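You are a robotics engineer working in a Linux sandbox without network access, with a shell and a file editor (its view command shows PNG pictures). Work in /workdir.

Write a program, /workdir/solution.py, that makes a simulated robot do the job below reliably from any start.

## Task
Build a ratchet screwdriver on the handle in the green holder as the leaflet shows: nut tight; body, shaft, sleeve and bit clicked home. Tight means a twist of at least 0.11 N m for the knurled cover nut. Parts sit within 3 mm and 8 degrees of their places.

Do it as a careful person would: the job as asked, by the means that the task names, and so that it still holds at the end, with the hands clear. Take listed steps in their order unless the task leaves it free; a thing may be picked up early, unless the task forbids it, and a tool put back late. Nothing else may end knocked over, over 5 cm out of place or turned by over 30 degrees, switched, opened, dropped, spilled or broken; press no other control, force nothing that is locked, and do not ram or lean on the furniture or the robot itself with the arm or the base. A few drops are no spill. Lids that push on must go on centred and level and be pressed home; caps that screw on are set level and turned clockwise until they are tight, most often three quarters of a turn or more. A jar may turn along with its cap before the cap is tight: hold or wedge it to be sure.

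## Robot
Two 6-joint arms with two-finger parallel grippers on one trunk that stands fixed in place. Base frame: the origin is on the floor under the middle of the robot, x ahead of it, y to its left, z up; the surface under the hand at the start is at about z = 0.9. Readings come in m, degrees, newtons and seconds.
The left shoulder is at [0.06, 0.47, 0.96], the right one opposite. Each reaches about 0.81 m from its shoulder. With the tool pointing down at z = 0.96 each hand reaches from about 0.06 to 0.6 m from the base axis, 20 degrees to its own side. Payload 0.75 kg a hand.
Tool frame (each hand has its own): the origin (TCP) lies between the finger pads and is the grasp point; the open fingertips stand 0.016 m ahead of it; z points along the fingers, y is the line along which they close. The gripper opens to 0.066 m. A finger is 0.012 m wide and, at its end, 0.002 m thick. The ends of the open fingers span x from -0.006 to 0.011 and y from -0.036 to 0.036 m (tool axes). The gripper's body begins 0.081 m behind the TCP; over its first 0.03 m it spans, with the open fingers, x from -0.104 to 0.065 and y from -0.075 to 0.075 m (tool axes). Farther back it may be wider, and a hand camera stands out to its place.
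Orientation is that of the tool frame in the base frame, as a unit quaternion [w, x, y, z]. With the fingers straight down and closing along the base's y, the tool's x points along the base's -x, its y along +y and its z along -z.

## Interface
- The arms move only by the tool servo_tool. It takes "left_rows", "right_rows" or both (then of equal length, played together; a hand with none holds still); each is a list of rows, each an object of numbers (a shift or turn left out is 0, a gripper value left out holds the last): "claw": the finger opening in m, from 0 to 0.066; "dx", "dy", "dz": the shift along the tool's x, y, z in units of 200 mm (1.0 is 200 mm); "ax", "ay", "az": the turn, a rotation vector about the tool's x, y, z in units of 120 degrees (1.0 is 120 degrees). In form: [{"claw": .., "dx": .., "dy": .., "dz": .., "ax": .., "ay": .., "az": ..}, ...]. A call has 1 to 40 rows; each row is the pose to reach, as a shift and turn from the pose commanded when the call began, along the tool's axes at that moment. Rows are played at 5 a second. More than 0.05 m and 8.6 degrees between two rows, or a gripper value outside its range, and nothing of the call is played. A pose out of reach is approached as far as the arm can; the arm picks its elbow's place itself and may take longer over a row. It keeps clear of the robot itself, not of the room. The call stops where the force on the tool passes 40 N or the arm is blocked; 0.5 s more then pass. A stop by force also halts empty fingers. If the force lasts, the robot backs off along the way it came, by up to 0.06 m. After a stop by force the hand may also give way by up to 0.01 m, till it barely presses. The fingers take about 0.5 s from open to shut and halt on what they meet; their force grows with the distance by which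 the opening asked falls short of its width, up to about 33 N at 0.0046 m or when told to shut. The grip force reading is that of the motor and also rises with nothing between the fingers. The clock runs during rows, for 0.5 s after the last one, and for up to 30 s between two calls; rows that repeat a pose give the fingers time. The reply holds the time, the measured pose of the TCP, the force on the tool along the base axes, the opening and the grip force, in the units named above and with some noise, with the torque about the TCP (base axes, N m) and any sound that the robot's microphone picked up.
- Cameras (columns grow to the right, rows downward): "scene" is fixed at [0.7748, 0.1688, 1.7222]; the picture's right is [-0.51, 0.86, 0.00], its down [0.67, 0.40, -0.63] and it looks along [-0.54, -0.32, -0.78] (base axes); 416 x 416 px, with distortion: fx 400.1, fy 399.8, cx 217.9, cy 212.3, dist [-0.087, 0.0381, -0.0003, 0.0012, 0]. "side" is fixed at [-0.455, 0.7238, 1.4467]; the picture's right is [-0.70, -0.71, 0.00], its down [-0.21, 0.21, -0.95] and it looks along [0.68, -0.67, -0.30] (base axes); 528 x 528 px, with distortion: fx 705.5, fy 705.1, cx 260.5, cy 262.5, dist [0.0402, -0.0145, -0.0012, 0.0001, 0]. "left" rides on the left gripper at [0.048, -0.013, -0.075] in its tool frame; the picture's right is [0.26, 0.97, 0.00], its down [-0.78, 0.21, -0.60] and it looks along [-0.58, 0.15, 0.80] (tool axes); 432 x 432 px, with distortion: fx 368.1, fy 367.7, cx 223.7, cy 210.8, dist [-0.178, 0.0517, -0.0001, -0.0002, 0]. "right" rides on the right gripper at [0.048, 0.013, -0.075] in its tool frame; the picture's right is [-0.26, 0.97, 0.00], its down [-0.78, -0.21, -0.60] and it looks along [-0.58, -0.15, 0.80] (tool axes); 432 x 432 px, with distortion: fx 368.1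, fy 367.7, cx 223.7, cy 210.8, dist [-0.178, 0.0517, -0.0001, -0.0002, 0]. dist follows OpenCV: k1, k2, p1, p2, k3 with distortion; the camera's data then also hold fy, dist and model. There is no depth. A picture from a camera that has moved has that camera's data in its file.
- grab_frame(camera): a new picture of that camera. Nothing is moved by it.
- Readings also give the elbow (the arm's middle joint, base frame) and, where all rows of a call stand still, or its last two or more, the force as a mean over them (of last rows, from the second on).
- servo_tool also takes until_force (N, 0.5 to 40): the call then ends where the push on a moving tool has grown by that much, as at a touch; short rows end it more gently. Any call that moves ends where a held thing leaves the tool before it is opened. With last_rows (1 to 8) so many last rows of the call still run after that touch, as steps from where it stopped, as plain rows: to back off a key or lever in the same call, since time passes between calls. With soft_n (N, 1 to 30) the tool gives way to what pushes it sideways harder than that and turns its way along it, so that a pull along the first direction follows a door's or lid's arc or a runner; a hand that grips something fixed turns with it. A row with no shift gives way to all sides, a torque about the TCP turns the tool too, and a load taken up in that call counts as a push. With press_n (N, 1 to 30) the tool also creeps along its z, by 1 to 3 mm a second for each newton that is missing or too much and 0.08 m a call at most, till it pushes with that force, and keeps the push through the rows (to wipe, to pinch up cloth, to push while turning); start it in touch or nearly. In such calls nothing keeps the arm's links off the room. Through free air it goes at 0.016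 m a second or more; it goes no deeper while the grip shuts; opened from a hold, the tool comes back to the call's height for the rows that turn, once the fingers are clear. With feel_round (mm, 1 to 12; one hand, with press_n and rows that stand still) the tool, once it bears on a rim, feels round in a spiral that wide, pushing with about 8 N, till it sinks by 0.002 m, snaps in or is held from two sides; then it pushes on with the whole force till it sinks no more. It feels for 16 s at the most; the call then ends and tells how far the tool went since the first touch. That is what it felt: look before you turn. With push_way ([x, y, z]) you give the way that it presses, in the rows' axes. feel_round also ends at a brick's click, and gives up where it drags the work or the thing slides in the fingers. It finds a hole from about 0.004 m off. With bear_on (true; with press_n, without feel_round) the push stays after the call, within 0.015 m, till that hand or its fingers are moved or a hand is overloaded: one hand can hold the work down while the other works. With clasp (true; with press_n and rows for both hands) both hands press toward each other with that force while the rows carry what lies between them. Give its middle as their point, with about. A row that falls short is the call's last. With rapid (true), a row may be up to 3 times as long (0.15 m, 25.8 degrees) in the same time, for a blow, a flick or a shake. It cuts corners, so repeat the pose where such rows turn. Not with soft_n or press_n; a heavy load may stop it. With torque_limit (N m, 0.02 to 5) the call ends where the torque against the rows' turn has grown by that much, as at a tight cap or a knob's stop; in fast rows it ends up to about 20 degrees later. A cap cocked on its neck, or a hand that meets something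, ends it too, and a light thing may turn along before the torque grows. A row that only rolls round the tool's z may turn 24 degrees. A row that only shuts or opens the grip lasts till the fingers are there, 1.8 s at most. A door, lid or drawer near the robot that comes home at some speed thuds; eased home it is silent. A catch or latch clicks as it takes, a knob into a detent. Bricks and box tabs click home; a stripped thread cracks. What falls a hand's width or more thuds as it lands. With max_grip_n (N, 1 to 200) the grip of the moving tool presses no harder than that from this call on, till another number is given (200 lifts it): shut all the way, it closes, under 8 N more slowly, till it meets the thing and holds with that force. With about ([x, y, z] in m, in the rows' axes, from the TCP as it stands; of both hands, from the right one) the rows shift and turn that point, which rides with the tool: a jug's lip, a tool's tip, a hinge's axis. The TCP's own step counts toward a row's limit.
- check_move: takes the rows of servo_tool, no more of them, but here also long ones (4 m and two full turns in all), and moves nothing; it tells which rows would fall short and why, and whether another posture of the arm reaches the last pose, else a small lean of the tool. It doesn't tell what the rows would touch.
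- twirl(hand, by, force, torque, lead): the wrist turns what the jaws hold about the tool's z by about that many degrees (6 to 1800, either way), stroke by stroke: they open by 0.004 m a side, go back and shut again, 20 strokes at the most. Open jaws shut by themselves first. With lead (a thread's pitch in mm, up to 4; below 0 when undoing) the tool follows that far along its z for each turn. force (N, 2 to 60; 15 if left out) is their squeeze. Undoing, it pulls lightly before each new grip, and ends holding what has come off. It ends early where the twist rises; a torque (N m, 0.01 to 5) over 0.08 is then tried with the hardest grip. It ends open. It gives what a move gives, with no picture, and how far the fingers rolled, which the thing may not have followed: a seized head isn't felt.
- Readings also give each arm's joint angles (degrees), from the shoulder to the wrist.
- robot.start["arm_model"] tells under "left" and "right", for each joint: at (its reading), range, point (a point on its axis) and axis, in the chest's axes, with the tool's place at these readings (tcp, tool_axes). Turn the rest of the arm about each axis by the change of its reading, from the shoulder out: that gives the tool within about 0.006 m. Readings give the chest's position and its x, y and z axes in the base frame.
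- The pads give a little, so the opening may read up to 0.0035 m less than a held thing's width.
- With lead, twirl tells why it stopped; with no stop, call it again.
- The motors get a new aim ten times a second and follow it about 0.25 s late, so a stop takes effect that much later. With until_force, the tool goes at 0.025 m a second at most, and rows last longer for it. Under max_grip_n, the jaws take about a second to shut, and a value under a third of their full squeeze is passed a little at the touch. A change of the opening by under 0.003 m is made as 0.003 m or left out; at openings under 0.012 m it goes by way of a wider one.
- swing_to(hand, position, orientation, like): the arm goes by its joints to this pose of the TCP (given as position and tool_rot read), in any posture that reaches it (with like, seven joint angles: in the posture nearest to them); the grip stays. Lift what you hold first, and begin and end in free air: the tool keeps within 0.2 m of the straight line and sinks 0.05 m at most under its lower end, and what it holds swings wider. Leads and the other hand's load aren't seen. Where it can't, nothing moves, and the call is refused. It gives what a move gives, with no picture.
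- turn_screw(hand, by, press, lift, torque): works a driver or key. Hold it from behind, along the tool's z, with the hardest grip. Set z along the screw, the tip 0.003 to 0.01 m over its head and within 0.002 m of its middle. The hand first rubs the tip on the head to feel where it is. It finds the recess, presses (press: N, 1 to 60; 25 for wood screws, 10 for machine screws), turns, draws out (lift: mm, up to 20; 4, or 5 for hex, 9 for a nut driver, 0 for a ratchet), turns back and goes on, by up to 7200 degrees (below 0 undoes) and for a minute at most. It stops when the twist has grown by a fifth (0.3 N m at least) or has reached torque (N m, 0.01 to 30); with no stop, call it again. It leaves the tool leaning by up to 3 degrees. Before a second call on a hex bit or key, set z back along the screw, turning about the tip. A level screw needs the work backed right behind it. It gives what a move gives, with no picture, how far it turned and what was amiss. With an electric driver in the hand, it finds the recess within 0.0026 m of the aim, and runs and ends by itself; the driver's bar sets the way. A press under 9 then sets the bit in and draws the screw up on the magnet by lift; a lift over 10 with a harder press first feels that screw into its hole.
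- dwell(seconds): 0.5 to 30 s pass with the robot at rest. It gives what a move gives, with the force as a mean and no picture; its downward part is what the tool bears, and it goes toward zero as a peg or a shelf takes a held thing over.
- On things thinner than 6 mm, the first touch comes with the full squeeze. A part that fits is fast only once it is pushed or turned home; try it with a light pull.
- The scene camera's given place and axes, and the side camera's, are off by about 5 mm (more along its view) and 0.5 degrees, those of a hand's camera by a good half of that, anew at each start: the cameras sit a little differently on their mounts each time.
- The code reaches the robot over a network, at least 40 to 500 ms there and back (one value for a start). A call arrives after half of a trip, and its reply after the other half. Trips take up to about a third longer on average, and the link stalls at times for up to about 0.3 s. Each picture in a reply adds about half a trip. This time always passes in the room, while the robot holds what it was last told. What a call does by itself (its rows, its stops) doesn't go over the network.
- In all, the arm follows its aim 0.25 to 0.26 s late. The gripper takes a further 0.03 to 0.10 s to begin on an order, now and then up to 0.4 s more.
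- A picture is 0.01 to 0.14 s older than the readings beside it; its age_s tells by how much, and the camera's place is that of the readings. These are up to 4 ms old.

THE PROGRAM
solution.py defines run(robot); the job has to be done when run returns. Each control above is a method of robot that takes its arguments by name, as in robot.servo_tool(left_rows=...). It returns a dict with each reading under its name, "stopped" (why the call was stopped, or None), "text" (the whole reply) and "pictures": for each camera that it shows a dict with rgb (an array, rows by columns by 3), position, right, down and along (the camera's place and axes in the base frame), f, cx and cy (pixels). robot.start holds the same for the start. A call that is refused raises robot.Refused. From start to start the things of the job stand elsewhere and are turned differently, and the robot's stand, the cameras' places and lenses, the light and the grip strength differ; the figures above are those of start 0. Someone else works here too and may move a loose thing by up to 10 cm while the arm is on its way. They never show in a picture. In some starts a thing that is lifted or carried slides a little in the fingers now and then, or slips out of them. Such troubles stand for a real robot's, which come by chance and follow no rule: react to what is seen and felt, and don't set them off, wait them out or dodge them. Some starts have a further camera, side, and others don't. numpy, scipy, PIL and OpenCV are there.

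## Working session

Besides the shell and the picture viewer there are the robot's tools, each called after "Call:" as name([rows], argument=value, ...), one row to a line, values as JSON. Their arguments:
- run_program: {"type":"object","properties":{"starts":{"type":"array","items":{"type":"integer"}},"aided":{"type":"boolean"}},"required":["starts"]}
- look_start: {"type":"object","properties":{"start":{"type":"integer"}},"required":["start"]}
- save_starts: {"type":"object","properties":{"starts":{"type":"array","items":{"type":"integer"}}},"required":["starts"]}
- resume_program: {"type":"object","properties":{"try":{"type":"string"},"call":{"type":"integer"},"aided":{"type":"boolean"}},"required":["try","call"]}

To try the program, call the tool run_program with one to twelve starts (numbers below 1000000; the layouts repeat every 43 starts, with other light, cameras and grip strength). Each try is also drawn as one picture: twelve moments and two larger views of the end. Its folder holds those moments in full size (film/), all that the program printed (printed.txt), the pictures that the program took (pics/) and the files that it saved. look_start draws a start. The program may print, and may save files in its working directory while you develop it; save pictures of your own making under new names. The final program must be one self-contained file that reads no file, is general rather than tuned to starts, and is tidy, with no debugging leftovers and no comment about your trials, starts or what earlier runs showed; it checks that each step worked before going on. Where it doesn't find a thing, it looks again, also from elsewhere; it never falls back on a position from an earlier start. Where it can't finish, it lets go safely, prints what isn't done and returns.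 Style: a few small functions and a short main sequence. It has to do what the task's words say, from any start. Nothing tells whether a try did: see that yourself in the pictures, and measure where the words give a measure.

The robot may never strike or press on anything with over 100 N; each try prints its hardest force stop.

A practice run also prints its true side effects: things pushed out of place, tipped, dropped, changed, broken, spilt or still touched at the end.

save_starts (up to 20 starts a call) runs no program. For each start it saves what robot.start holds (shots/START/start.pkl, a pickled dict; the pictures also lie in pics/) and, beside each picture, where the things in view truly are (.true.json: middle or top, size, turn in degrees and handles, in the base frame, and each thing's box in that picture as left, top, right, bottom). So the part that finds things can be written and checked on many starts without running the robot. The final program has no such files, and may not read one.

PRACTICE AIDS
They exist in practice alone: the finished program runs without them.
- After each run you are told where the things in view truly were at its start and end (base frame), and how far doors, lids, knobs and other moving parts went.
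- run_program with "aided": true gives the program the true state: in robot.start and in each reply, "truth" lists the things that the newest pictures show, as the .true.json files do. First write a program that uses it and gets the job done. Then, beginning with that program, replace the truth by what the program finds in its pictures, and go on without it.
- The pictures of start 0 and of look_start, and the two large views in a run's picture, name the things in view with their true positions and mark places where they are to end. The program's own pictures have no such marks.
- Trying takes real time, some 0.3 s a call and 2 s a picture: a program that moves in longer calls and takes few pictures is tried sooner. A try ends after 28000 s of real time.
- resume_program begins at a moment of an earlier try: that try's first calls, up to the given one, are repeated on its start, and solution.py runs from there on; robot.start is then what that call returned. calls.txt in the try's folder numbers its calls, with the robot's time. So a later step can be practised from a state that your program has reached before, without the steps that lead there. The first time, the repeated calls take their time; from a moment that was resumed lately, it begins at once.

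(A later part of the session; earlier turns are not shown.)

Call:
run_program(starts=[77,110,111,115,117,118,122,124,125,113,95,106])

```text
start 77: the program ran to its end; ended at 3666 s after 1629 calls; force stops 0; side effects: none; picture: runs/051_start77/film.png
truly, at the start (base frame, m): small bronze bush middle [0.296, 0.192, 0.931], turned -44.0 degrees; steel pawl middle [0.328, 0.16, 0.929], turned -44.0 degrees; steel pawl middle [0.361, 0.129, 0.929], turned -44.0 degrees; ratchet gear middle [0.388, 0.186, 0.932], turned -44.0 degrees; fluted selector collar middle [0.458, 0.118, 0.932], turned -44.0 degrees; ratchet body middle [0.344, 0.228, 0.927], turned -44.0 degrees; knurled cover nut middle [0.5, 0.078, 0.934], turned -44.0 degrees; screwdriver shaft middle [0.424, 0.152, 0.95], turned -44.0 degrees; bit holder sleeve middle [0.425, 0.067, 0.94], turned -44.0 degrees; new cross-head bit middle [0.404, -0.03, 0.903], turned 150.0 degrees; beige parts board middle [0.396, 0.137, 0.912], turned -44.0 degrees; yellow rag middle [0.58, 0.382, 0.903], its own corners [[0.403, 0.353, 0.902], [0.595, 0.211, 0.904], [0.754, 0.41, 0.901], [0.558, 0.56, 0.903]], 95% lying open
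truly, at the end (base frame, m): small bronze bush middle [0.596, -0.069, 1.025], turned -69.0 degrees; steel pawl middle [0.589, -0.062, 1.033], turned -45.0 degrees; steel pawl middle [0.603, -0.076, 1.033], turned -45.0 degrees; ratchet gear middle [0.596, -0.069, 1.038], turned -40.0 degrees; fluted selector collar middle [0.596, -0.069, 1.026], turned -46.0 degrees; ratchet body middle [0.596, -0.069, 1.017], turned -45.0 degrees; knurled cover nut middle [0.596, -0.069, 1.043], turned -128.0 degrees; screwdriver shaft middle [0.596, -0.069, 1.08], turned -41.0 degrees; bit holder sleeve middle [0.596, -0.068, 1.121], turned -41.0 degrees; new cross-head bit middle [0.596, -0.069, 1.14], turned 135.0 degrees; yellow rag middle [0.58, 0.382, 0.903], its own corners [[0.403, 0.353, 0.902], [0.595, 0.211, 0.904], [0.754, 0.41, 0.901], [0.558, 0.56, 0.903]], 95% lying open; beige parts board middle [0.396, 0.137, 0.912], turned -44.0 degrees
the fingers have missed the bit
the nut is not home
the fingers have missed the bit
the bit does not go in
the bit does not go in
the hand is caught on something
the hand is caught on something
the hands find no way to take the bit to its place
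the hand is caught on something
the hand is caught on something
Not done: bit

start 110: the program ran to its end; ended at 1849 s after 847 calls; force stops 0; side effects: none; picture: runs/051_start110/film.png
truly, at the start (base frame, m): small bronze bush middle [0.318, 0.282, 0.931], turned -88.0 degrees; steel pawl middle [0.319, 0.237, 0.929], turned -88.0 degrees; steel pawl middle [0.321, 0.192, 0.929], turned -88.0 degrees; ratchet gear middle [0.38, 0.214, 0.932], turned -88.0 degrees; fluted selector collar middle [0.383, 0.116, 0.932], turned -88.0 degrees; rod magnet middle [0.322, 0.147, 0.928], turned -88.0 degrees; ratchet body middle [0.378, 0.274, 0.927], turned -88.0 degrees; knurled cover nut middle [0.385, 0.058, 0.934], turned -88.0 degrees; screwdriver shaft middle [0.382, 0.164, 0.95], turned -88.0 degrees; bit holder sleeve middle [0.324, 0.102, 0.94], turned -88.0 degrees; new cross-head bit middle [0.478, 0.152, 0.903], turned 17.0 degrees; deep nineteen millimetre socket middle [0.374, -0.481, 0.938], turned -99.0 degrees; short twelve millimetre socket middle [0.313, -0.539, 0.919], turned -96.0 degrees; short twenty-two millimetre socket middle [0.385, -0.538, 0.919], turned -98.0 degrees; deep twenty-four millimetre socket middle [0.449, -0.481, 0.938], turned -79.0 degrees; short nineteen millimetre socket middle [0.313, -0.6, 0.919], turned -94.0 degrees
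truly, at the end (base frame, m): small bronze bush middle [0.373, -0.07, 1.025], turned -152.0 degrees; steel pawl middle [0.373, -0.06, 1.033], turned 92.0 degrees; steel pawl middle [0.373, -0.08, 1.033], turned 90.0 degrees; ratchet gear middle [0.373, -0.07, 1.038], turned -88.0 degrees; fluted selector collar middle [0.373, -0.07, 1.026], turned -89.0 degrees; rod magnet middle [0.373, -0.07, 1.113], turned -123.0 degrees; ratchet body middle [0.373, -0.07, 1.017], turned -90.0 degrees; knurled cover nut middle [0.373, -0.07, 1.043], turned 65.0 degrees; screwdriver shaft middle [0.373, -0.07, 1.078], turned -89.0 degrees; bit holder sleeve middle [0.373, -0.07, 1.118], turned -91.0 degrees; new cross-head bit middle [0.373, -0.07, 1.132], turned 32.0 degrees; deep nineteen millimetre socket middle [0.374, -0.481, 0.938], turned -99.0 degrees; short twelve millimetre socket middle [0.313, -0.539, 0.919], turned -96.0 degrees; short twenty-two millimetre socket middle [0.385, -0.538, 0.919], turned -98.0 degrees; short nineteen millimetre socket middle [0.313, -0.6, 0.919], turned -94.0 degrees; deep twenty-four millimetre socket middle [0.449, -0.481, 0.938], turned -79.0 degrees

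start 111: the program ran to its end; ended at 1935 s after 864 calls; force stops 0; side effects: none; picture: runs/051_start111/film.png
truly, at the start (base frame, m): small bronze bush middle [0.462, 0.244, 0.931], turned -90.0 degrees; steel pawl middle [0.462, 0.199, 0.929], turned -90.0 degrees; steel pawl middle [0.463, 0.154, 0.929], turned -90.0 degrees; ratchet gear middle [0.523, 0.174, 0.932], turned -90.0 degrees; fluted selector collar middle [0.523, 0.076, 0.932], turned -90.0 degrees; rod magnet middle [0.463, 0.109, 0.928], turned -90.0 degrees; ratchet body middle [0.522, 0.234, 0.927], turned -90.0 degrees; knurled cover nut middle [0.524, 0.018, 0.934], turned -90.0 degrees; screwdriver shaft middle [0.523, 0.124, 0.95], turned -90.0 degrees; bit holder sleeve middle [0.463, 0.064, 0.94], turned -90.0 degrees; new cross-head bit middle [0.352, 0.103, 0.903], turned 88.0 degrees; short twelve millimetre socket middle [0.413, -0.589, 0.919], turned -96.0 degrees; deep nineteen millimetre socket middle [0.474, -0.531, 0.938], turned -99.0 degrees; beige parts board middle [0.493, 0.134, 0.912], turned -90.0 degrees; short nineteen millimetre socket middle [0.413, -0.65, 0.919], turned -94.0 degrees; short twenty-two millimetre socket middle [0.485, -0.588, 0.919], turned -98.0 degrees
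truly, at the end (base frame, m): small bronze bush middle [0.473, -0.12, 1.025], turned -124.0 degrees; steel pawl middle [0.473, -0.11, 1.033], turned 90.0 degrees; steel pawl middle [0.473, -0.13, 1.033], turned 90.0 degrees; ratchet gear middle [0.473, -0.12, 1.038], turned -87.0 degrees; fluted selector collar middle [0.473, -0.12, 1.026], turned -89.0 degrees; rod magnet middle [0.473, -0.12, 1.113], turned -113.0 degrees; ratchet body middle [0.473, -0.12, 1.017], turned -90.0 degrees; knurled cover nut middle [0.473, -0.12, 1.044], turned -91.0 degrees; screwdriver shaft middle [0.473, -0.12, 1.078], turned -86.0 degrees; bit holder sleeve middle [0.473, -0.12, 1.118], turned -92.0 degrees; new cross-head bit middle [0.473, -0.12, 1.132], turned 88.0 degrees; deep nineteen millimetre socket middle [0.474, -0.531, 0.938], turned -99.0 degrees; short twelve millimetre socket middle [0.413, -0.589, 0.919], turned -96.0 degrees; short nineteen millimetre socket middle [0.413, -0.65, 0.919], turned -94.0 degrees; short twenty-two millimetre socket middle [0.485, -0.588, 0.919], turned -98.0 degrees; deep twenty-four millimetre socket middle [0.549, -0.531, 0.938], turned -79.0 degrees

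start 115: the program ran to its end; ended at 2140 s after 949 calls; force stops 0; side effects: none; picture: runs/051_start115/film.png
truly, at the start (base frame, m): small bronze bush middle [0.366, 0.314, 0.931], turned -88.0 degrees; steel pawl middle [0.367, 0.269, 0.929], turned -88.0 degrees; steel pawl middle [0.369, 0.224, 0.929], turned -88.0 degrees; ratchet gear middle [0.428, 0.246, 0.932], turned -88.0 degrees; fluted selector collar middle [0.431, 0.148, 0.932], turned -88.0 degrees; rod magnet middle [0.37, 0.179, 0.928], turned -88.0 degrees; ratchet body middle [0.426, 0.306, 0.927], turned -88.0 degrees; knurled cover nut middle [0.433, 0.09, 0.934], turned -88.0 degrees; screwdriver shaft middle [0.43, 0.196, 0.95], turned -88.0 degrees; bit holder sleeve middle [0.372, 0.134, 0.94], turned -88.0 degrees; new cross-head bit middle [0.366, -0.014, 0.903], turned -99.0 degrees; deep nineteen millimetre socket middle [0.424, -0.481, 0.938], turned -99.0 degrees; short twelve millimetre socket middle [0.363, -0.539, 0.919], turned -96.0 degrees; beige parts board middle [0.399, 0.205, 0.912], turned -88.0 degrees; short nineteen millimetre socket middle [0.363, -0.6, 0.919], turned -94.0 degrees; short twenty-two millimetre socket middle [0.435, -0.538, 0.919], turned -98.0 degrees
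truly, at the end (base frame, m): small bronze bush middle [0.423, -0.07, 1.025], turned -137.0 degrees; steel pawl middle [0.422, -0.06, 1.033], turned 92.0 degrees; steel pawl middle [0.423, -0.08, 1.033], turned 92.0 degrees; ratchet gear middle [0.423, -0.07, 1.038], turned -81.0 degrees; fluted selector collar middle [0.423, -0.07, 1.026], turned -85.0 degrees; ratchet body middle [0.423, -0.07, 1.017], turned -88.0 degrees; knurled cover nut middle [0.423, -0.07, 1.042], turned 150.0 degrees; screwdriver shaft middle [0.423, -0.07, 1.078], turned -81.0 degrees; bit holder sleeve middle [0.423, -0.07, 1.118], turned -94.0 degrees; new cross-head bit middle [0.423, -0.07, 1.132], turned 89.0 degrees; deep nineteen millimetre socket middle [0.424, -0.481, 0.938], turned -99.0 degrees; short twelve millimetre socket middle [0.363, -0.539, 0.919], turned -96.0 degrees; short nineteen millimetre socket middle [0.363, -0.6, 0.919], turned -94.0 degrees; short twenty-two millimetre socket middle [0.435, -0.538, 0.919], turned -98.0 degrees; deep twenty-four millimetre socket middle [0.499, -0.481, 0.938], turned -79.0 degrees; short ten millimetre socket middle [0.433, -0.6, 0.919], turned -74.0 degrees

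start 117: the program ran to its end; ended at 2533 s after 954 calls; force stops 0; side effects: none; picture: runs/051_start117/film.png
truly, at the start (base frame, m): small bronze bush middle [0.349, 0.144, 0.931], turned -86.0 degrees; steel pawl middle [0.352, 0.099, 0.929], turned -86.0 degrees; steel pawl middle [0.356, 0.054, 0.929], turned -86.0 degrees; ratchet gear middle [0.414, 0.079, 0.932], turned -86.0 degrees; fluted selector collar middle [0.421, -0.019, 0.932], turned -86.0 degrees; rod magnet middle [0.359, 0.009, 0.928], turned -86.0 degrees; ratchet body middle [0.41, 0.139, 0.927], turned -86.0 degrees; knurled cover nut middle [0.426, -0.077, 0.934], turned -86.0 degrees; screwdriver shaft middle [0.418, 0.029, 0.95], turned -86.0 degrees; bit holder sleeve middle [0.363, -0.035, 0.94], turned -86.0 degrees; new cross-head bit middle [0.509, -0.103, 0.903], turned -157.0 degrees; bare screwdriver handle middle [0.423, -0.22, 0.962], turned -90.0 degrees; beige parts board middle [0.387, 0.037, 0.912], turned -86.0 degrees; screwdriver leaflet middle [0.64, -0.25, 1.033], turned -90.0 degrees
truly, at the end (base frame, m): small bronze bush middle [0.423, -0.22, 1.025], turned -132.0 degrees; steel pawl middle [0.423, -0.21, 1.033], turned 90.0 degrees; steel pawl middle [0.423, -0.23, 1.033], turned 91.0 degrees; ratchet gear middle [0.424, -0.22, 1.038], turned -97.0 degrees; fluted selector collar middle [0.424, -0.22, 1.026], turned -91.0 degrees; ratchet body middle [0.423, -0.22, 1.017], turned -90.0 degrees; knurled cover nut middle [0.424, -0.22, 1.042], turned -88.0 degrees; screwdriver shaft middle [0.424, -0.22, 1.078], turned -97.0 degrees; bit holder sleeve middle [0.424, -0.22, 1.118], turned -96.0 degrees; new cross-head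 bit middle [0.425, -0.22, 1.132], turned -90.0 degrees; deep nineteen millimetre socket middle [0.424, -0.631, 0.938], turned -99.0 degrees; bare screwdriver handle middle [0.423, -0.22, 0.962], turned -90.0 degrees; short twelve millimetre socket middle [0.363, -0.689, 0.919], turned -96.0 degrees; deep twenty-four millimetre socket middle [0.499, -0.631, 0.938], turned -79.0 degrees; short twenty-two millimetre socket middle [0.435, -0.688, 0.919], turned -98.0 degrees; short nineteen millimetre socket middle [0.363, -0.75, 0.919], turned -94.0 degrees
the body is not where it was
the pawl 2 is not where it was
the pawl 2 is not where it was
the pawl 2 is not where it was
the nut is not where it was
the hands find no way to take the bit to its place
the bit is not where it was
the bit is not where it was
the way is blocked
the way is blocked
the bit is not where it was
the fingers have missed the bit

start 118: the program ran to its end; ended at 1986 s after 824 calls; force stops 0; side effects: none; picture: runs/051_start118/film.png
truly, at the start (base frame, m): small bronze bush middle [0.368, 0.236, 0.931], turned -94.0 degrees; steel pawl middle [0.366, 0.191, 0.929], turned -94.0 degrees; steel pawl middle [0.363, 0.146, 0.929], turned -94.0 degrees; ratchet gear middle [0.424, 0.162, 0.932], turned -94.0 degrees; fluted selector collar middle [0.418, 0.065, 0.932], turned -94.0 degrees; rod magnet middle [0.36, 0.101, 0.928], turned -94.0 degrees; ratchet body middle [0.428, 0.222, 0.927], turned -94.0 degrees; knurled cover nut middle [0.414, 0.007, 0.934], turned -94.0 degrees; screwdriver shaft middle [0.421, 0.112, 0.95], turned -94.0 degrees; bit holder sleeve middle [0.357, 0.056, 0.94], turned -94.0 degrees; new cross-head bit middle [0.451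, -0.039, 0.903], turned -41.0 degrees; deep nineteen millimetre socket middle [0.374, -0.581, 0.938], turned -99.0 degrees; deep twenty-four millimetre socket middle [0.449, -0.581, 0.938], turned -79.0 degrees; short twelve millimetre socket middle [0.313, -0.639, 0.919], turned -96.0 degrees; short twenty-two millimetre socket middle [0.385, -0.638, 0.919], turned -98.0 degrees; beige parts board middle [0.392, 0.124, 0.912], turned -94.0 degrees
truly, at the end (base frame, m): small bronze bush middle [0.373, -0.17, 1.025], turned -155.0 degrees; steel pawl middle [0.373, -0.16, 1.033], turned 88.0 degrees; steel pawl middle [0.373, -0.18, 1.033], turned 89.0 degrees; ratchet gear middle [0.373, -0.17, 1.038], turned -152.0 degrees; fluted selector collar middle [0.373, -0.17, 1.026], turned -92.0 degrees; rod magnet middle [0.373, -0.17, 1.113], turned -128.0 degrees; ratchet body middle [0.373, -0.17, 1.017], turned -91.0 degrees; knurled cover nut middle [0.373, -0.17, 1.042], turned -122.0 degrees; screwdriver shaft middle [0.373, -0.17, 1.078], turned -152.0 degrees; bit holder sleeve middle [0.373, -0.17, 1.118], turned -92.0 degrees; new cross-head bit middle [0.373, -0.17, 1.132], turned 90.0 degrees; deep nineteen millimetre socket middle [0.374, -0.581, 0.938], turned -99.0 degrees; short twelve millimetre socket middle [0.313, -0.639, 0.919], turned -96.0 degrees; deep twenty-four millimetre socket middle [0.449, -0.581, 0.938], turned -79.0 degrees; short twenty-two millimetre socket middle [0.385, -0.638, 0.919], turned -98.0 degrees; deep seventeen millimetre socket middle [0.452, -0.639, 0.938], turned -78.0 degrees

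start 122: the program ran to its end; ended at 1750 s after 769 calls; force stops 0; side effects: none; picture: runs/051_start122/film.png
truly, at the start (base frame, m): small bronze bush middle [0.355, 0.205, 0.931], turned -85.0 degrees; steel pawl middle [0.359, 0.161, 0.929], turned -85.0 degrees; steel pawl middle [0.363, 0.116, 0.929], turned -85.0 degrees; ratchet gear middle [0.421, 0.141, 0.932], turned -85.0 degrees; fluted selector collar middle [0.429, 0.043, 0.932], turned -85.0 degrees; rod magnet middle [0.367, 0.071, 0.928], turned -85.0 degrees; ratchet body middle [0.415, 0.201, 0.927], turned -85.0 degrees; knurled cover nut middle [0.434, -0.014, 0.934], turned -85.0 degrees; screwdriver shaft middle [0.425, 0.091, 0.95], turned -85.0 degrees; bit holder sleeve middle [0.371, 0.026, 0.94], turned -85.0 degrees; new cross-head bit middle [0.288, -0.014, 0.903], turned -172.0 degrees; deep nineteen millimetre socket middle [0.374, -0.581, 0.938], turned -99.0 degrees; beige parts board middle [0.394, 0.098, 0.912], turned -85.0 degrees; short twelve millimetre socket middle [0.313, -0.639, 0.919], turned -96.0 degrees; deep twenty-four millimetre socket middle [0.449, -0.581, 0.938], turned -79.0 degrees; short twenty-two millimetre socket middle [0.385, -0.638, 0.919], turned -98.0 degrees
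truly, at the end (base frame, m): small bronze bush middle [0.373, -0.17, 1.025], turned -122.0 degrees; steel pawl middle [0.373, -0.16, 1.033], turned 85.0 degrees; steel pawl middle [0.372, -0.18, 1.033], turned 88.0 degrees; ratchet gear middle [0.373, -0.17, 1.038], turned -153.0 degrees; fluted selector collar middle [0.373, -0.17, 1.026], turned -93.0 degrees; ratchet body middle [0.373, -0.17, 1.017], turned -92.0 degrees; knurled cover nut middle [0.373, -0.17, 1.042], turned -93.0 degrees; screwdriver shaft middle [0.373, -0.17, 1.078], turned -93.0 degrees; bit holder sleeve middle [0.373, -0.17, 1.118], turned -90.0 degrees; new cross-head bit middle [0.373, -0.17, 1.132], turned 89.0 degrees; deep nineteen millimetre socket middle [0.374, -0.581, 0.938], turned -99.0 degrees; short twelve millimetre socket middle [0.313, -0.639, 0.919], turned -96.0 degrees; deep twenty-four millimetre socket middle [0.449, -0.581, 0.938], turned -79.0 degrees; short twenty-two millimetre socket middle [0.385, -0.638, 0.919], turned -98.0 degrees; deep seventeen millimetre socket middle [0.452, -0.639, 0.938], turned -78.0 degrees; short nineteen millimetre socket middle [0.313, -0.7, 0.919], turned -94.0 degrees

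start 124: the program ran to its end; ended at 1827 s after 769 calls; force stops 0; side effects: none; picture: runs/051_start124/film.png
truly, at the start (base frame, m): small bronze bush middle [0.331, 0.176, 0.931], turned -86.0 degrees; steel pawl middle [0.334, 0.131, 0.929], turned -86.0 degrees; steel pawl middle [0.337, 0.086, 0.929], turned -86.0 degrees; ratchet gear middle [0.395, 0.11, 0.932], turned -86.0 degrees; fluted selector collar middle [0.402, 0.012, 0.932], turned -86.0 degrees; rod magnet middle [0.34, 0.041, 0.928], turned -86.0 degrees; ratchet body middle [0.391, 0.17, 0.927], turned -86.0 degrees; knurled cover nut middle [0.406, -0.045, 0.934], turned -86.0 degrees; screwdriver shaft middle [0.399, 0.06, 0.95], turned -86.0 degrees; bit holder sleeve middle [0.343, -0.004, 0.94], turned -86.0 degrees; new cross-head bit middle [0.306, -0.075, 0.903], turned -128.0 degrees; bare screwdriver handle middle [0.373, -0.17, 0.962], turned -90.0 degrees; beige parts board middle [0.368, 0.068, 0.912], turned -86.0 degrees; screwdriver leaflet middle [0.574, -0.2, 1.033], turned -89.0 degrees
truly, at the end (base frame, m): small bronze bush middle [0.373, -0.17, 1.025], turned -121.0 degrees; steel pawl middle [0.373, -0.16, 1.033], turned 90.0 degrees; steel pawl middle [0.373, -0.18, 1.033], turned 90.0 degrees; ratchet gear middle [0.373, -0.171, 1.038], turned -152.0 degrees; fluted selector collar middle [0.373, -0.17, 1.026], turned -90.0 degrees; rod magnet middle [0.373, -0.171, 1.113], turned -89.0 degrees; ratchet body middle [0.373, -0.17, 1.017], turned -90.0 degrees; knurled cover nut middle [0.373, -0.17, 1.042], turned -122.0 degrees; screwdriver shaft middle [0.373, -0.171, 1.078], turned -92.0 degrees; bit holder sleeve middle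 [0.373, -0.171, 1.118], turned -87.0 degrees; new cross-head bit middle [0.373, -0.17, 1.132], turned 92.0 degrees; deep nineteen millimetre socket middle [0.374, -0.581, 0.938], turned -99.0 degrees; short twelve millimetre socket middle [0.313, -0.639, 0.919], turned -96.0 degrees; deep twenty-four millimetre socket middle [0.449, -0.581, 0.938], turned -79.0 degrees; short twenty-two millimetre socket middle [0.385, -0.638, 0.919], turned -98.0 degrees; deep seventeen millimetre socket middle [0.452, -0.639, 0.938], turned -78.0 degrees

start 125: the program ran to its end; ended at 2220 s after 956 calls; force stops 0; side effects: none; picture: runs/051_start125/film.png
truly, at the start (base frame, m): small bronze bush middle [0.34, 0.276, 0.931], turned -90.0 degrees; steel pawl middle [0.34, 0.231, 0.929], turned -90.0 degrees; steel pawl middle [0.34, 0.186, 0.929], turned -90.0 degrees; ratchet gear middle [0.4, 0.206, 0.932], turned -90.0 degrees; fluted selector collar middle [0.399, 0.108, 0.932], turned -90.0 degrees; rod magnet middle [0.34, 0.141, 0.928], turned -90.0 degrees; ratchet body middle [0.4, 0.266, 0.927], turned -90.0 degrees; knurled cover nut middle [0.399, 0.05, 0.934], turned -90.0 degrees; screwdriver shaft middle [0.4, 0.156, 0.95], turned -90.0 degrees; bit holder sleeve middle [0.339, 0.096, 0.94], turned -90.0 degrees; new cross-head bit middle [0.464, 0.073, 0.903], turned -50.0 degrees; deep nineteen millimetre socket middle [0.374, -0.531, 0.938], turned -99.0 degrees; short twelve millimetre socket middle [0.313, -0.589, 0.919], turned -96.0 degrees; deep twenty-four millimetre socket middle [0.449, -0.531, 0.938], turned -79.0 degrees; short twenty-two millimetre socket middle [0.385, -0.588, 0.919], turned -98.0 degrees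; beige parts board middle [0.37, 0.166, 0.912], turned -90.0 degrees
truly, at the end (base frame, m): small bronze bush middle [0.373, -0.12, 1.025], turned -139.0 degrees; steel pawl middle [0.373, -0.11, 1.033], turned 89.0 degrees; steel pawl middle [0.372, -0.13, 1.033], turned 89.0 degrees; ratchet gear middle [0.373, -0.12, 1.038], turned -86.0 degrees; fluted selector collar middle [0.373, -0.12, 1.026], turned -92.0 degrees; rod magnet middle [0.373, -0.12, 1.113], turned -120.0 degrees; ratchet body middle [0.373, -0.12, 1.017], turned -91.0 degrees; knurled cover nut middle [0.373, -0.12, 1.042], turned -92.0 degrees; screwdriver shaft middle [0.373, -0.12, 1.078], turned -86.0 degrees; bit holder sleeve middle [0.373, -0.12, 1.118], turned -90.0 degrees; new cross-head bit middle [0.373, -0.12, 1.132], turned 32.0 degrees; deep nineteen millimetre socket middle [0.374, -0.531, 0.938], turned -99.0 degrees; short twelve millimetre socket middle [0.313, -0.589, 0.919], turned -96.0 degrees; deep twenty-four millimetre socket middle [0.449, -0.531, 0.938], turned -79.0 degrees; short twenty-two millimetre socket middle [0.385, -0.588, 0.919], turned -98.0 degrees; deep seventeen millimetre socket middle [0.452, -0.589, 0.938], turned -78.0 degrees
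the hand can not get there as it holds the part

start 113: the program ran to its end; ended at 2252 s after 945 calls; force stops 0; side effects: none; picture: runs/051_start113/film.png
truly, at the start (base frame, m): small bronze bush middle [0.33, 0.204, 0.931], turned -97.0 degrees; steel pawl middle [0.325, 0.159, 0.929], turned -97.0 degrees; steel pawl middle [0.319, 0.114, 0.929], turned -97.0 degrees; ratchet gear middle [0.381, 0.127, 0.932], turned -97.0 degrees; fluted selector collar middle [0.37, 0.03, 0.932], turned -97.0 degrees; rod magnet middle [0.314, 0.07, 0.928], turned -97.0 degrees; ratchet body middle [0.388, 0.187, 0.927], turned -97.0 degrees; knurled cover nut middle [0.363, -0.028, 0.934], turned -97.0 degrees; screwdriver shaft middle [0.376, 0.078, 0.95], turned -97.0 degrees; bit holder sleeve middle [0.309, 0.025, 0.94], turned -97.0 degrees; new cross-head bit middle [0.459, -0.077, 0.903], turned 97.0 degrees; deep nineteen millimetre socket middle [0.374, -0.581, 0.938], turned -99.0 degrees; beige parts board middle [0.347, 0.091, 0.912], turned -97.0 degrees; deep twenty-four millimetre socket middle [0.449, -0.581, 0.938], turned -79.0 degrees; short twelve millimetre socket middle [0.313, -0.639, 0.919], turned -96.0 degrees; short twenty-two millimetre socket middle [0.385, -0.638, 0.919], turned -98.0 degrees
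truly, at the end (base frame, m): small bronze bush middle [0.373, -0.17, 1.025], turned -155.0 degrees; steel pawl middle [0.373, -0.18, 1.033], turned 90.0 degrees; steel pawl middle [0.373, -0.16, 1.033], turned 90.0 degrees; ratchet gear middle [0.373, -0.17, 1.038], turned -92.0 degrees; fluted selector collar middle [0.373, -0.17, 1.026], turned 88.0 degrees; rod magnet middle [0.373, -0.17, 1.113], turned -126.0 degrees; ratchet body middle [0.373, -0.17, 1.017], turned -90.0 degrees; knurled cover nut middle [0.373, -0.17, 1.042], turned -148.0 degrees; screwdriver shaft middle [0.373, -0.17, 1.078], turned -92.0 degrees; bit holder sleeve middle [0.373, -0.17, 1.118], turned -90.0 degrees; new cross-head bit middle [0.373, -0.17, 1.132], turned 89.0 degrees; deep nineteen millimetre socket middle [0.374, -0.581, 0.938], turned -99.0 degrees; short twelve millimetre socket middle [0.313, -0.639, 0.919], turned -96.0 degrees; deep twenty-four millimetre socket middle [0.449, -0.581, 0.938], turned -79.0 degrees; short twenty-two millimetre socket middle [0.385, -0.638, 0.919], turned -98.0 degrees; deep seventeen millimetre socket middle [0.452, -0.639, 0.938], turned -78.0 degrees
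the body is not where it was
the body is not where it was
the body is not where it was
the body is not where it was

start 95: the program ran to its end; ended at 2793 s after 1083 calls; force stops 0; side effects: none; picture: runs/051_start95/film.png
truly, at the start (base frame, m): small bronze bush middle [0.413, 0.188, 0.931], turned -97.0 degrees; steel pawl middle [0.407, 0.143, 0.929], turned -97.0 degrees; steel pawl middle [0.401, 0.099, 0.929], turned -97.0 degrees; ratchet gear middle [0.463, 0.111, 0.932], turned -97.0 degrees; fluted selector collar middle [0.45, 0.014, 0.932], turned -97.0 degrees; rod magnet middle [0.395, 0.054, 0.928], turned -97.0 degrees; ratchet body middle [0.471, 0.17, 0.927], turned -97.0 degrees; knurled cover nut middle [0.443, -0.044, 0.934], turned -97.0 degrees; screwdriver shaft middle [0.457, 0.061, 0.95], turned -97.0 degrees; bit holder sleeve middle [0.389, 0.009, 0.94], turned -97.0 degrees; new cross-head bit middle [0.371, -0.192, 0.903], turned 93.0 degrees; bare screwdriver handle middle [0.423, -0.22, 0.962], turned -90.0 degrees; beige parts board middle [0.428, 0.075, 0.912], turned -97.0 degrees; screwdriver leaflet middle [0.634, -0.262, 1.033], turned -91.0 degrees
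truly, at the end (base frame, m): small bronze bush middle [0.423, -0.22, 1.025], turned -93.0 degrees; steel pawl middle [0.423, -0.21, 1.033], turned 88.0 degrees; steel pawl middle [0.422, -0.23, 1.033], turned 88.0 degrees; ratchet gear middle [0.423, -0.219, 1.038], turned -159.0 degrees; fluted selector collar middle [0.423, -0.22, 1.026], turned -94.0 degrees; ratchet body middle [0.423, -0.22, 1.017], turned -91.0 degrees; knurled cover nut middle [0.423, -0.22, 1.042], turned -123.0 degrees; screwdriver shaft middle [0.423, -0.219, 1.078], turned -99.0 degrees; bit holder sleeve middle [0.423, -0.219, 1.118], turned -83.0 degrees; new cross-head bit middle [0.423, -0.219, 1.132], turned -82.0 degrees; deep nineteen millimetre socket middle [0.424, -0.631, 0.938], turned -99.0 degrees; bare screwdriver handle middle [0.423, -0.22, 0.962], turned -91.0 degrees; short twelve millimetre socket middle [0.363, -0.689, 0.919], turned -96.0 degrees; deep twenty-four millimetre socket middle [0.499, -0.631, 0.938], turned -79.0 degrees; short twenty-two millimetre socket middle [0.435, -0.688, 0.919], turned -98.0 degrees; short ten millimetre socket middle [0.433, -0.75, 0.919], turned -74.0 degrees
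truly, parts that move: purple case lid turns from 0 (shut) to 191 (open) degrees: 190.6 at the start, 190.6 to 190.6 on the way, 190.6 at the end
the bit is not where it was
the bit is not to be seen
the fingers have missed the bit

start 106: the program ran to its end; ended at 2071 s after 890 calls; force stops 0; side effects: none; picture: runs/051_start106/film.png
truly, at the start (base frame, m): small bronze bush middle [0.408, 0.12, 0.931], turned -87.0 degrees; steel pawl middle [0.411, 0.075, 0.929], turned -87.0 degrees; steel pawl middle [0.413, 0.03, 0.929], turned -87.0 degrees; ratchet gear middle [0.472, 0.053, 0.932], turned -87.0 degrees; fluted selector collar middle [0.477, -0.045, 0.932], turned -87.0 degrees; rod magnet middle [0.415, -0.015, 0.928], turned -87.0 degrees; ratchet body middle [0.469, 0.113, 0.927], turned -87.0 degrees; knurled cover nut middle [0.48, -0.103, 0.934], turned -87.0 degrees; screwdriver shaft middle [0.474, 0.003, 0.95], turned -87.0 degrees; bit holder sleeve middle [0.417, -0.06, 0.94], turned -87.0 degrees; new cross-head bit middle [0.341, -0.15, 0.903], turned 124.0 degrees; bare screwdriver handle middle [0.423, -0.27, 0.962], turned -90.0 degrees; beige parts board middle [0.444, 0.012, 0.912], turned -87.0 degrees; screwdriver leaflet middle [0.578, -0.388, 1.033], turned -94.0 degrees
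truly, at the end (base frame, m): small bronze bush middle [0.423, -0.27, 1.025], turned -119.0 degrees; steel pawl middle [0.423, -0.26, 1.033], turned 88.0 degrees; steel pawl middle [0.423, -0.28, 1.033], turned -91.0 degrees; ratchet gear middle [0.423, -0.27, 1.038], turned -150.0 degrees; fluted selector collar middle [0.423, -0.27, 1.026], turned -91.0 degrees; rod magnet middle [0.422, -0.271, 1.113], turned -42.0 degrees; ratchet body middle [0.423, -0.27, 1.017], turned -91.0 degrees; knurled cover nut middle [0.423, -0.27, 1.042], turned -122.0 degrees; screwdriver shaft middle [0.423, -0.27, 1.078], turned -90.0 degrees; bit holder sleeve middle [0.422, -0.27, 1.118], turned -91.0 degrees; new cross-head bit middle [0.423, -0.27, 1.132], turned 32.0 degrees; bare screwdriver handle middle [0.423, -0.27, 0.962], turned -90.0 degrees; screwdriver leaflet middle [0.578, -0.388, 1.033], turned -94.0 degrees; deep nineteen millimetre socket middle [0.424, -0.681, 0.938], turned -99.0 degrees; short twelve millimetre socket middle [0.363, -0.739, 0.919], turned -96.0 degrees; deep twenty-four millimetre socket middle [0.499, -0.681, 0.938], turned -79.0 degrees
```

```bash
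cd /workdir/runs; for s in 111 110 77; do echo == $s; sed -n '/MOUNT nut/,/DONE nut/p' 051_start$s/log.txt | grep -E "stroke|DONE|!!|<|plan|nut:" | cut -c1-170 | tail -32; done
```

```text
== 111
 plan nut right cost 61 lean 35 35 w39 to body up [0.476, -0.12, 1.033] [46, 46, 46, 0, 53, 1] [39, 13, 80, 5, 52, -8] 12s
   look 141 r d3.5 [-1.8 0.2 -1.3 -0.0 0.3 -0.2] 0.65  nut:0.63 [0.3 0.2 -0.0 -0.3 0.2 -0.0] T 
   look 142 r d0.7 [-0.2 0.5 0.6 0.0 -0.0 0.1] 0.62  nut:0.61 [-0.1 0.1 -0.0 0.0 0.1 -0.0] T 
   look 143 r d0.8 [0.3 0.1 -0.5 0.0 -0.1 0.1] 0.63  nut:0.65 [0.1 0.0 0.0 0.1 0.0 -0.0] T 
   look 144 r d4.0 [-0.7 -0.1 0.9 -0.1 0.0 0.2] 0.60 body:0.64 nut:0.67 [-0.3 -0.3 0.1 -0.7 -0.2 -1.6] T 
   look 145 r d0.7 [0.4 0.1 -0.6 0.1 -0.0 0.0] 0.61/0.61 body:0.62 nut:0.70 [0.0 -0.0 -0.0 0.0 0.1 -0.1] T 
   look 146 r d0.7 [-0.2 0.4 0.7 -0.1 0.1 0.0] 0.62 body:0.54 nut:0.65 [0.0 0.0 -0.0 0.1 -0.7 0.0] T 
   look 147 r d1.0 [-0.1 -0.2 0.2 -0.1 0.0 -0.0] 0.64  nut:0.71 [0.0 -0.5 4.7 0.0 0.0 -0.0] T 
   look 148 r d4.0 [-1.0 0.3 -1.6 -0.5 0.1 0.4] 0.63  nut:0.63 [0.5 0.1 -0.5 0.2 -0.3 0.0] T 
   look 149 r d1.2 [-0.5 0.6 0.2 0.0 -0.1 0.1] 0.58/0.59  nut:0.69 [-0.1 0.4 -0.2 0.3 0.2 0.0] T 
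  stroke [-0.05  0.02  0.07  0.13] F[-2.0, -6.1, -6.3] w38.1
   look 150 r d0.5 [-0.0 -0.0 0.0 0.0 -0.1 -0.0] 0.61  nut:0.71 [-0.5 0.2 -0.2 0.0 -0.7 0.0] T 
  stroke [0.01 0.03 0.09 0.14] F[-0.2, -5.1, -3.8] w37.8
   look 151 r d0.5 [-0.1 -0.2 -0.0 -0.1 -0.0 -0.0] 0.61  nut:0.73 [0.2 -0.0 -0.4 0.2 0.2 0.0] T 
  stroke [0.03 0.1  0.12 0.15] F[-0.4, -3.6, -4.2] w38.1
   look 152 r d0.6 [-0.1 -0.0 -0.1 0.0 0.0 -0.0] 0.59  nut:0.68 [0.1 0.3 -0.7 -0.2 0.3 -0.0] T 
  stroke [-0.01  0.1   0.16  0.14] F[-0.4, -0.4, 0.9] w38.1
   look 153 r d0.5 [0.2 0.0 -0.0 0.0 -0.0 0.1] 0.60  nut:0.68 [-0.3 -0.1 -0.5 0.2 -0.3 0.0] T 
  stroke [-0.01  0.1   0.23  0.12] F[-2.4, -5.4, -0.3] w37.8
   look 154 r d0.6 [0.1 0.1 -0.1 0.0 0.0 0.0] 0.59  nut:0.67 [-0.1 -0.0 -0.4 0.1 -0.1 0.0] T 
  stroke [0.03 0.12 0.24 0.17] F[1.8, 2.2, 1.9] w38.1
   look 155 r d4.0 [-1.2 1.4 1.4 -0.3 -1.3 0.1] 0.54  nut:0.65 [0.3 -0.4 -0.6 -0.8 -0.2 -0.1] T 
DONE nut yaw -1 T 
== 110
 plan nut right cost 30 lean 20 20 w39 to body up [0.37, -0.073, 1.033] [60, 43, 48, -4, 70, 12] [53, 15, 74, -2, 71, 6] 1s
   look 113 r d3.3 [-3.2 -2.9 0.4 -0.1 0.6 0.1] 0.68  nut:0.69 [0.2 0.2 -0.0 -0.1 0.5 -0.0] T 
   look 114 r d0.7 [-0.2 0.4 -0.1 0.0 0.0 -0.0] 0.71  nut:0.71 [-0.0 -0.0 -0.0 0.0 0.0 -0.0] T 
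   look 115 r d0.8 [0.3 0.1 0.0 -0.0 -0.0 0.0] 0.69  nut:0.70 [-0.1 -0.1 -0.0 0.1 -0.0 -0.0] T 
   look 116 r d3.4 [-0.7 -2.3 -0.4 -0.0 -0.1 -0.0] 0.62 body:0.62 nut:0.71 [-0.2 -0.1 -0.3 -0.1 0.1 -0.3] T 
   look 117 r d0.7 [0.0 -0.1 -0.2 0.0 -0.1 -0.0] 0.63 body:0.63 nut:0.70 [-0.0 -0.0 0.0 -0.0 0.0 -0.0] T 
   look 118 r d0.8 [0.3 0.3 -0.2 0.1 0.1 -0.0] 0.62 body:0.50 nut:0.70 [0.0 0.0 -0.0 0.0 0.3 0.0] T 
   look 119 r d1.0 [-0.2 -0.7 -0.1 0.0 -0.0 0.0] 0.64  nut:0.71 [0.4 0.1 3.3 -0.2 -0.0 -0.0] T 
   look 120 r d4.0 [0.0 -0.7 -0.6 -0.3 -0.2 0.1] 0.69  nut:0.65 [-0.5 -0.3 0.8 0.5 -0.2 -0.0] T 
   look 121 r d1.1 [0.2 0.1 -0.1 -0.0 0.2 0.0] 0.69/0.69  nut:0.76 [-0.1 0.2 -0.1 -0.0 0.0 0.0] T 
  stroke [-0.03  0.06  0.09  0.09] F[-2.0, -4.7, -0.9] w38.1
   look 122 r d0.5 [0.1 0.2 0.0 0.0 -0.0 0.0] 0.68/0.68  nut:0.69 [0.1 0.0 -0.5 -0.1 -0.0 0.0] T 
  stroke [0.03 0.07 0.16 0.17] F[1.8, 3.4, 4.4] w37.8
   look 123 r d0.6 [-0.0 -0.0 -0.1 -0.1 0.0 -0.0] 0.68/0.68  nut:0.74 [-0.1 0.2 -0.7 0.5 -0.0 -0.0] T 
  stroke [0.02 0.06 0.14 0.07] F[2.0, 2.0, 1.9] w37.8
   look 124 r d0.7 [-0.3 0.3 -0.2 0.2 0.1 -0.0] 0.68  nut:0.71 [-0.1 0.0 -0.5 0.2 -0.1 -0.0] T 
  stroke [0.03 0.08 0.15 0.09] F[-2.8, -5.5, 0.1] w38.1
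   look 125 r d0.6 [0.4 -0.2 0.1 -0.1 -0.0 -0.1] 0.68  nut:0.73 [-0.0 0.0 -0.5 -0.0 0.0 0.0] T 
  stroke [-0.08  0.04  0.13  0.16] F[1.2, 3.7, 4.7] w38.1
   look 126 r d0.7 [-0.1 -0.2 0.2 -0.1 0.0 0.1] 0.70  nut:0.74 [0.3 -0.1 -0.4 0.1 0.1 -0.0] T 
  stroke [0.03 0.14 0.13 0.07] F[-1.9, -4.4, -1.3] w37.8
   look 127 r d0.5 [0.1 0.1 -0.1 0.1 0.0 -0.0] 0.67  nut:0.71 [-0.2 -0.0 -0.5 -0.1 -0.2 0.0] T 
  stroke [-0.01  0.06  0.14  0.14] F[-1.4, -3.3, -0.7] w38.1
   look 128 r d0.5 [0.2 -0.1 0.1 0.0 -0.0 0.0] 0.67  nut:0.71 [0.1 0.0 -0.5 0.0 0.1 -0.0] T 
  stroke [0.07 0.17 0.19] F[-0.6, -1.5, 0.0] w38.1
   look 129 r d4.0 [0.5 0.5 0.6 1.1 -0.3 0.2] 0.57  nut:0.58 [0.1 0.1 -0.4 -0.1 -1.0 -0.1] T 
DONE nut yaw 2 T 
== 77
   look 101 r d1.1 [0.0 0.4 1.2 0.3 0.1 0.0] 0.53  nut:0.47 [-0.0 -0.1 1.0 -0.0 0.2 -0.0] T 
  stroke [0.04 0.03 0.01 0.03] F[3.9, 3.9, 2.3] w38.0
   look 102 r d0.6 [0.1 0.2 -0.2 0.0 0.0 0.0] 0.66  nut:0.82 [-0.2 0.0 -0.9 0.7 -0.3 0.0] T 
  stroke [-0.03  0.07  0.07  0.05] F[-1.5, -2.6, -0.3] w38.2
   look 103 r d0.7 [0.1 -0.1 0.1 -0.1 -0.1 -0.0] 0.58  nut:0.69 [-0.1 0.0 0.7 0.2 -0.2 0.0] T 
  stroke [0.08 0.05 0.07 0.05] F[4.2, 3.9, 2.5] w38.0
   look 104 r d0.6 [0.1 0.1 0.2 -0.1 -0.1 -0.0] 0.61  nut:0.72 [0.0 0.0 -0.9 0.1 -0.1 -0.0] T 
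  stroke [ 0.03  0.13 -0.   -0.07] F[2.0, 2.5, 0.1] w38.0
   look 105 r d0.6 [0.3 0.1 0.2 0.1 -0.0 -0.0] 0.54  nut:0.49 [0.1 0.2 0.3 -0.5 0.2 -0.0] T 
  stroke [ 0.03 -0.   -0.01  0.01] F[-1.5, -1.3, -0.5] w38.2
   look 106 r d0.6 [0.1 0.5 0.6 0.1 -0.0 0.0] 0.60  nut:0.71 [-0.3 0.1 -0.9 -0.2 0.1 0.0] T 
  stroke [-0.02 -0.06 -0.06 -0.03] F[-0.3, -0.8, -0.1] w38.0
   look 107 r d0.6 [0.0 -0.2 -0.7 -0.0 0.1 -0.0] 0.50  nut:0.48 [-0.0 0.0 0.4 0.0 -0.2 0.0] T 
  stroke [-0.08 -0.11  0.05 -0.07] F[-0.3, -0.8, -0.2] w38.0
   look 108 r d0.6 [-0.3 -0.1 0.2 0.1 0.2 0.0] 0.61  nut:0.76 [-0.7 -0.3 -0.5 0.2 -0.7 -0.0] T 
  stroke [-0.04 -0.01 -0.05 -0.  ] F[-1.2, -4.4, -0.2] w38.4
   look 109 r d0.7 [-0.2 0.1 0.1 -0.1 0.1 0.0] 0.60  nut:0.69 [0.2 0.0 0.2 0.8 -1.3 0.0] T 
  stroke [0.07 0.11 0.15 0.15] F[-2.7, -5.2, -0.2] w38.0
   look 110 r d1.1 [-0.7 0.0 -0.0 -0.3 -0.1 0.0] 0.63  nut:0.74 [-0.0 0.2 -0.1 0.0 -0.3 0.0] T 
  stroke [0.03 0.06 0.08 0.18] F[1.7, 0.2, 0.6] w38.0
   look 111 r d0.7 [-0.2 -0.0 0.0 -0.1 -0.0 0.0] 0.56  nut:0.57 [0.1 0.0 0.0 0.2 -0.5 0.0] T 
  stroke [0.12 0.17 0.22] F[4.2, 2.4, -0.3] w38.4
   look 112 r d4.0 [-0.6 0.1 -0.6 1.2 -0.5 0.0] 0.59  nut:0.68 [0.5 0.4 0.9 -0.1 0.7 0.1] T 
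!! the nut is not home call 547
   look 113 r d1.5 [-0.3 0.7 -1.1 0.1 0.4 0.0] 0.48/0.54  nut:0.56 [0.3 0.4 0.2 -0.9 -0.6 -0.2] T 
   look 114 r d4.0 [-2.1 1.9 2.6 0.4 -1.8 0.0] 0.68  nut:0.73 [-0.0 -0.1 -0.2 -0.5 0.7 -0.0] T 
   look 115 r d0.7 [0.1 -1.0 -0.5 -0.2 -0.0 -0.0] 0.54  nut:0.55 [-0.0 -0.2 -0.7 -0.0 -0.4 -0.0] T 
  stroke [ 0.04 -0.05  0.17  0.24] F[3.0, 5.3, 0.1] w38.0
   look 116 r d0.6 [-0.5 -0.2 0.4 0.0 0.1 0.0] 0.51  nut:0.54 [-0.2 -0.1 0.2 0.4 -0.5 -0.0] T 
  stroke [0.01 0.06 0.19 0.24] F[-2.4, -2.0, 0.1] w38.4
   look 117 r d4.0 [3.5 -4.2 1.1 0.1 -1.6 -0.0] 0.60  nut:0.64 [0.2 0.1 -1.5 -0.5 1.7 -0.1] T 
DONE nut yaw 16 T 
```

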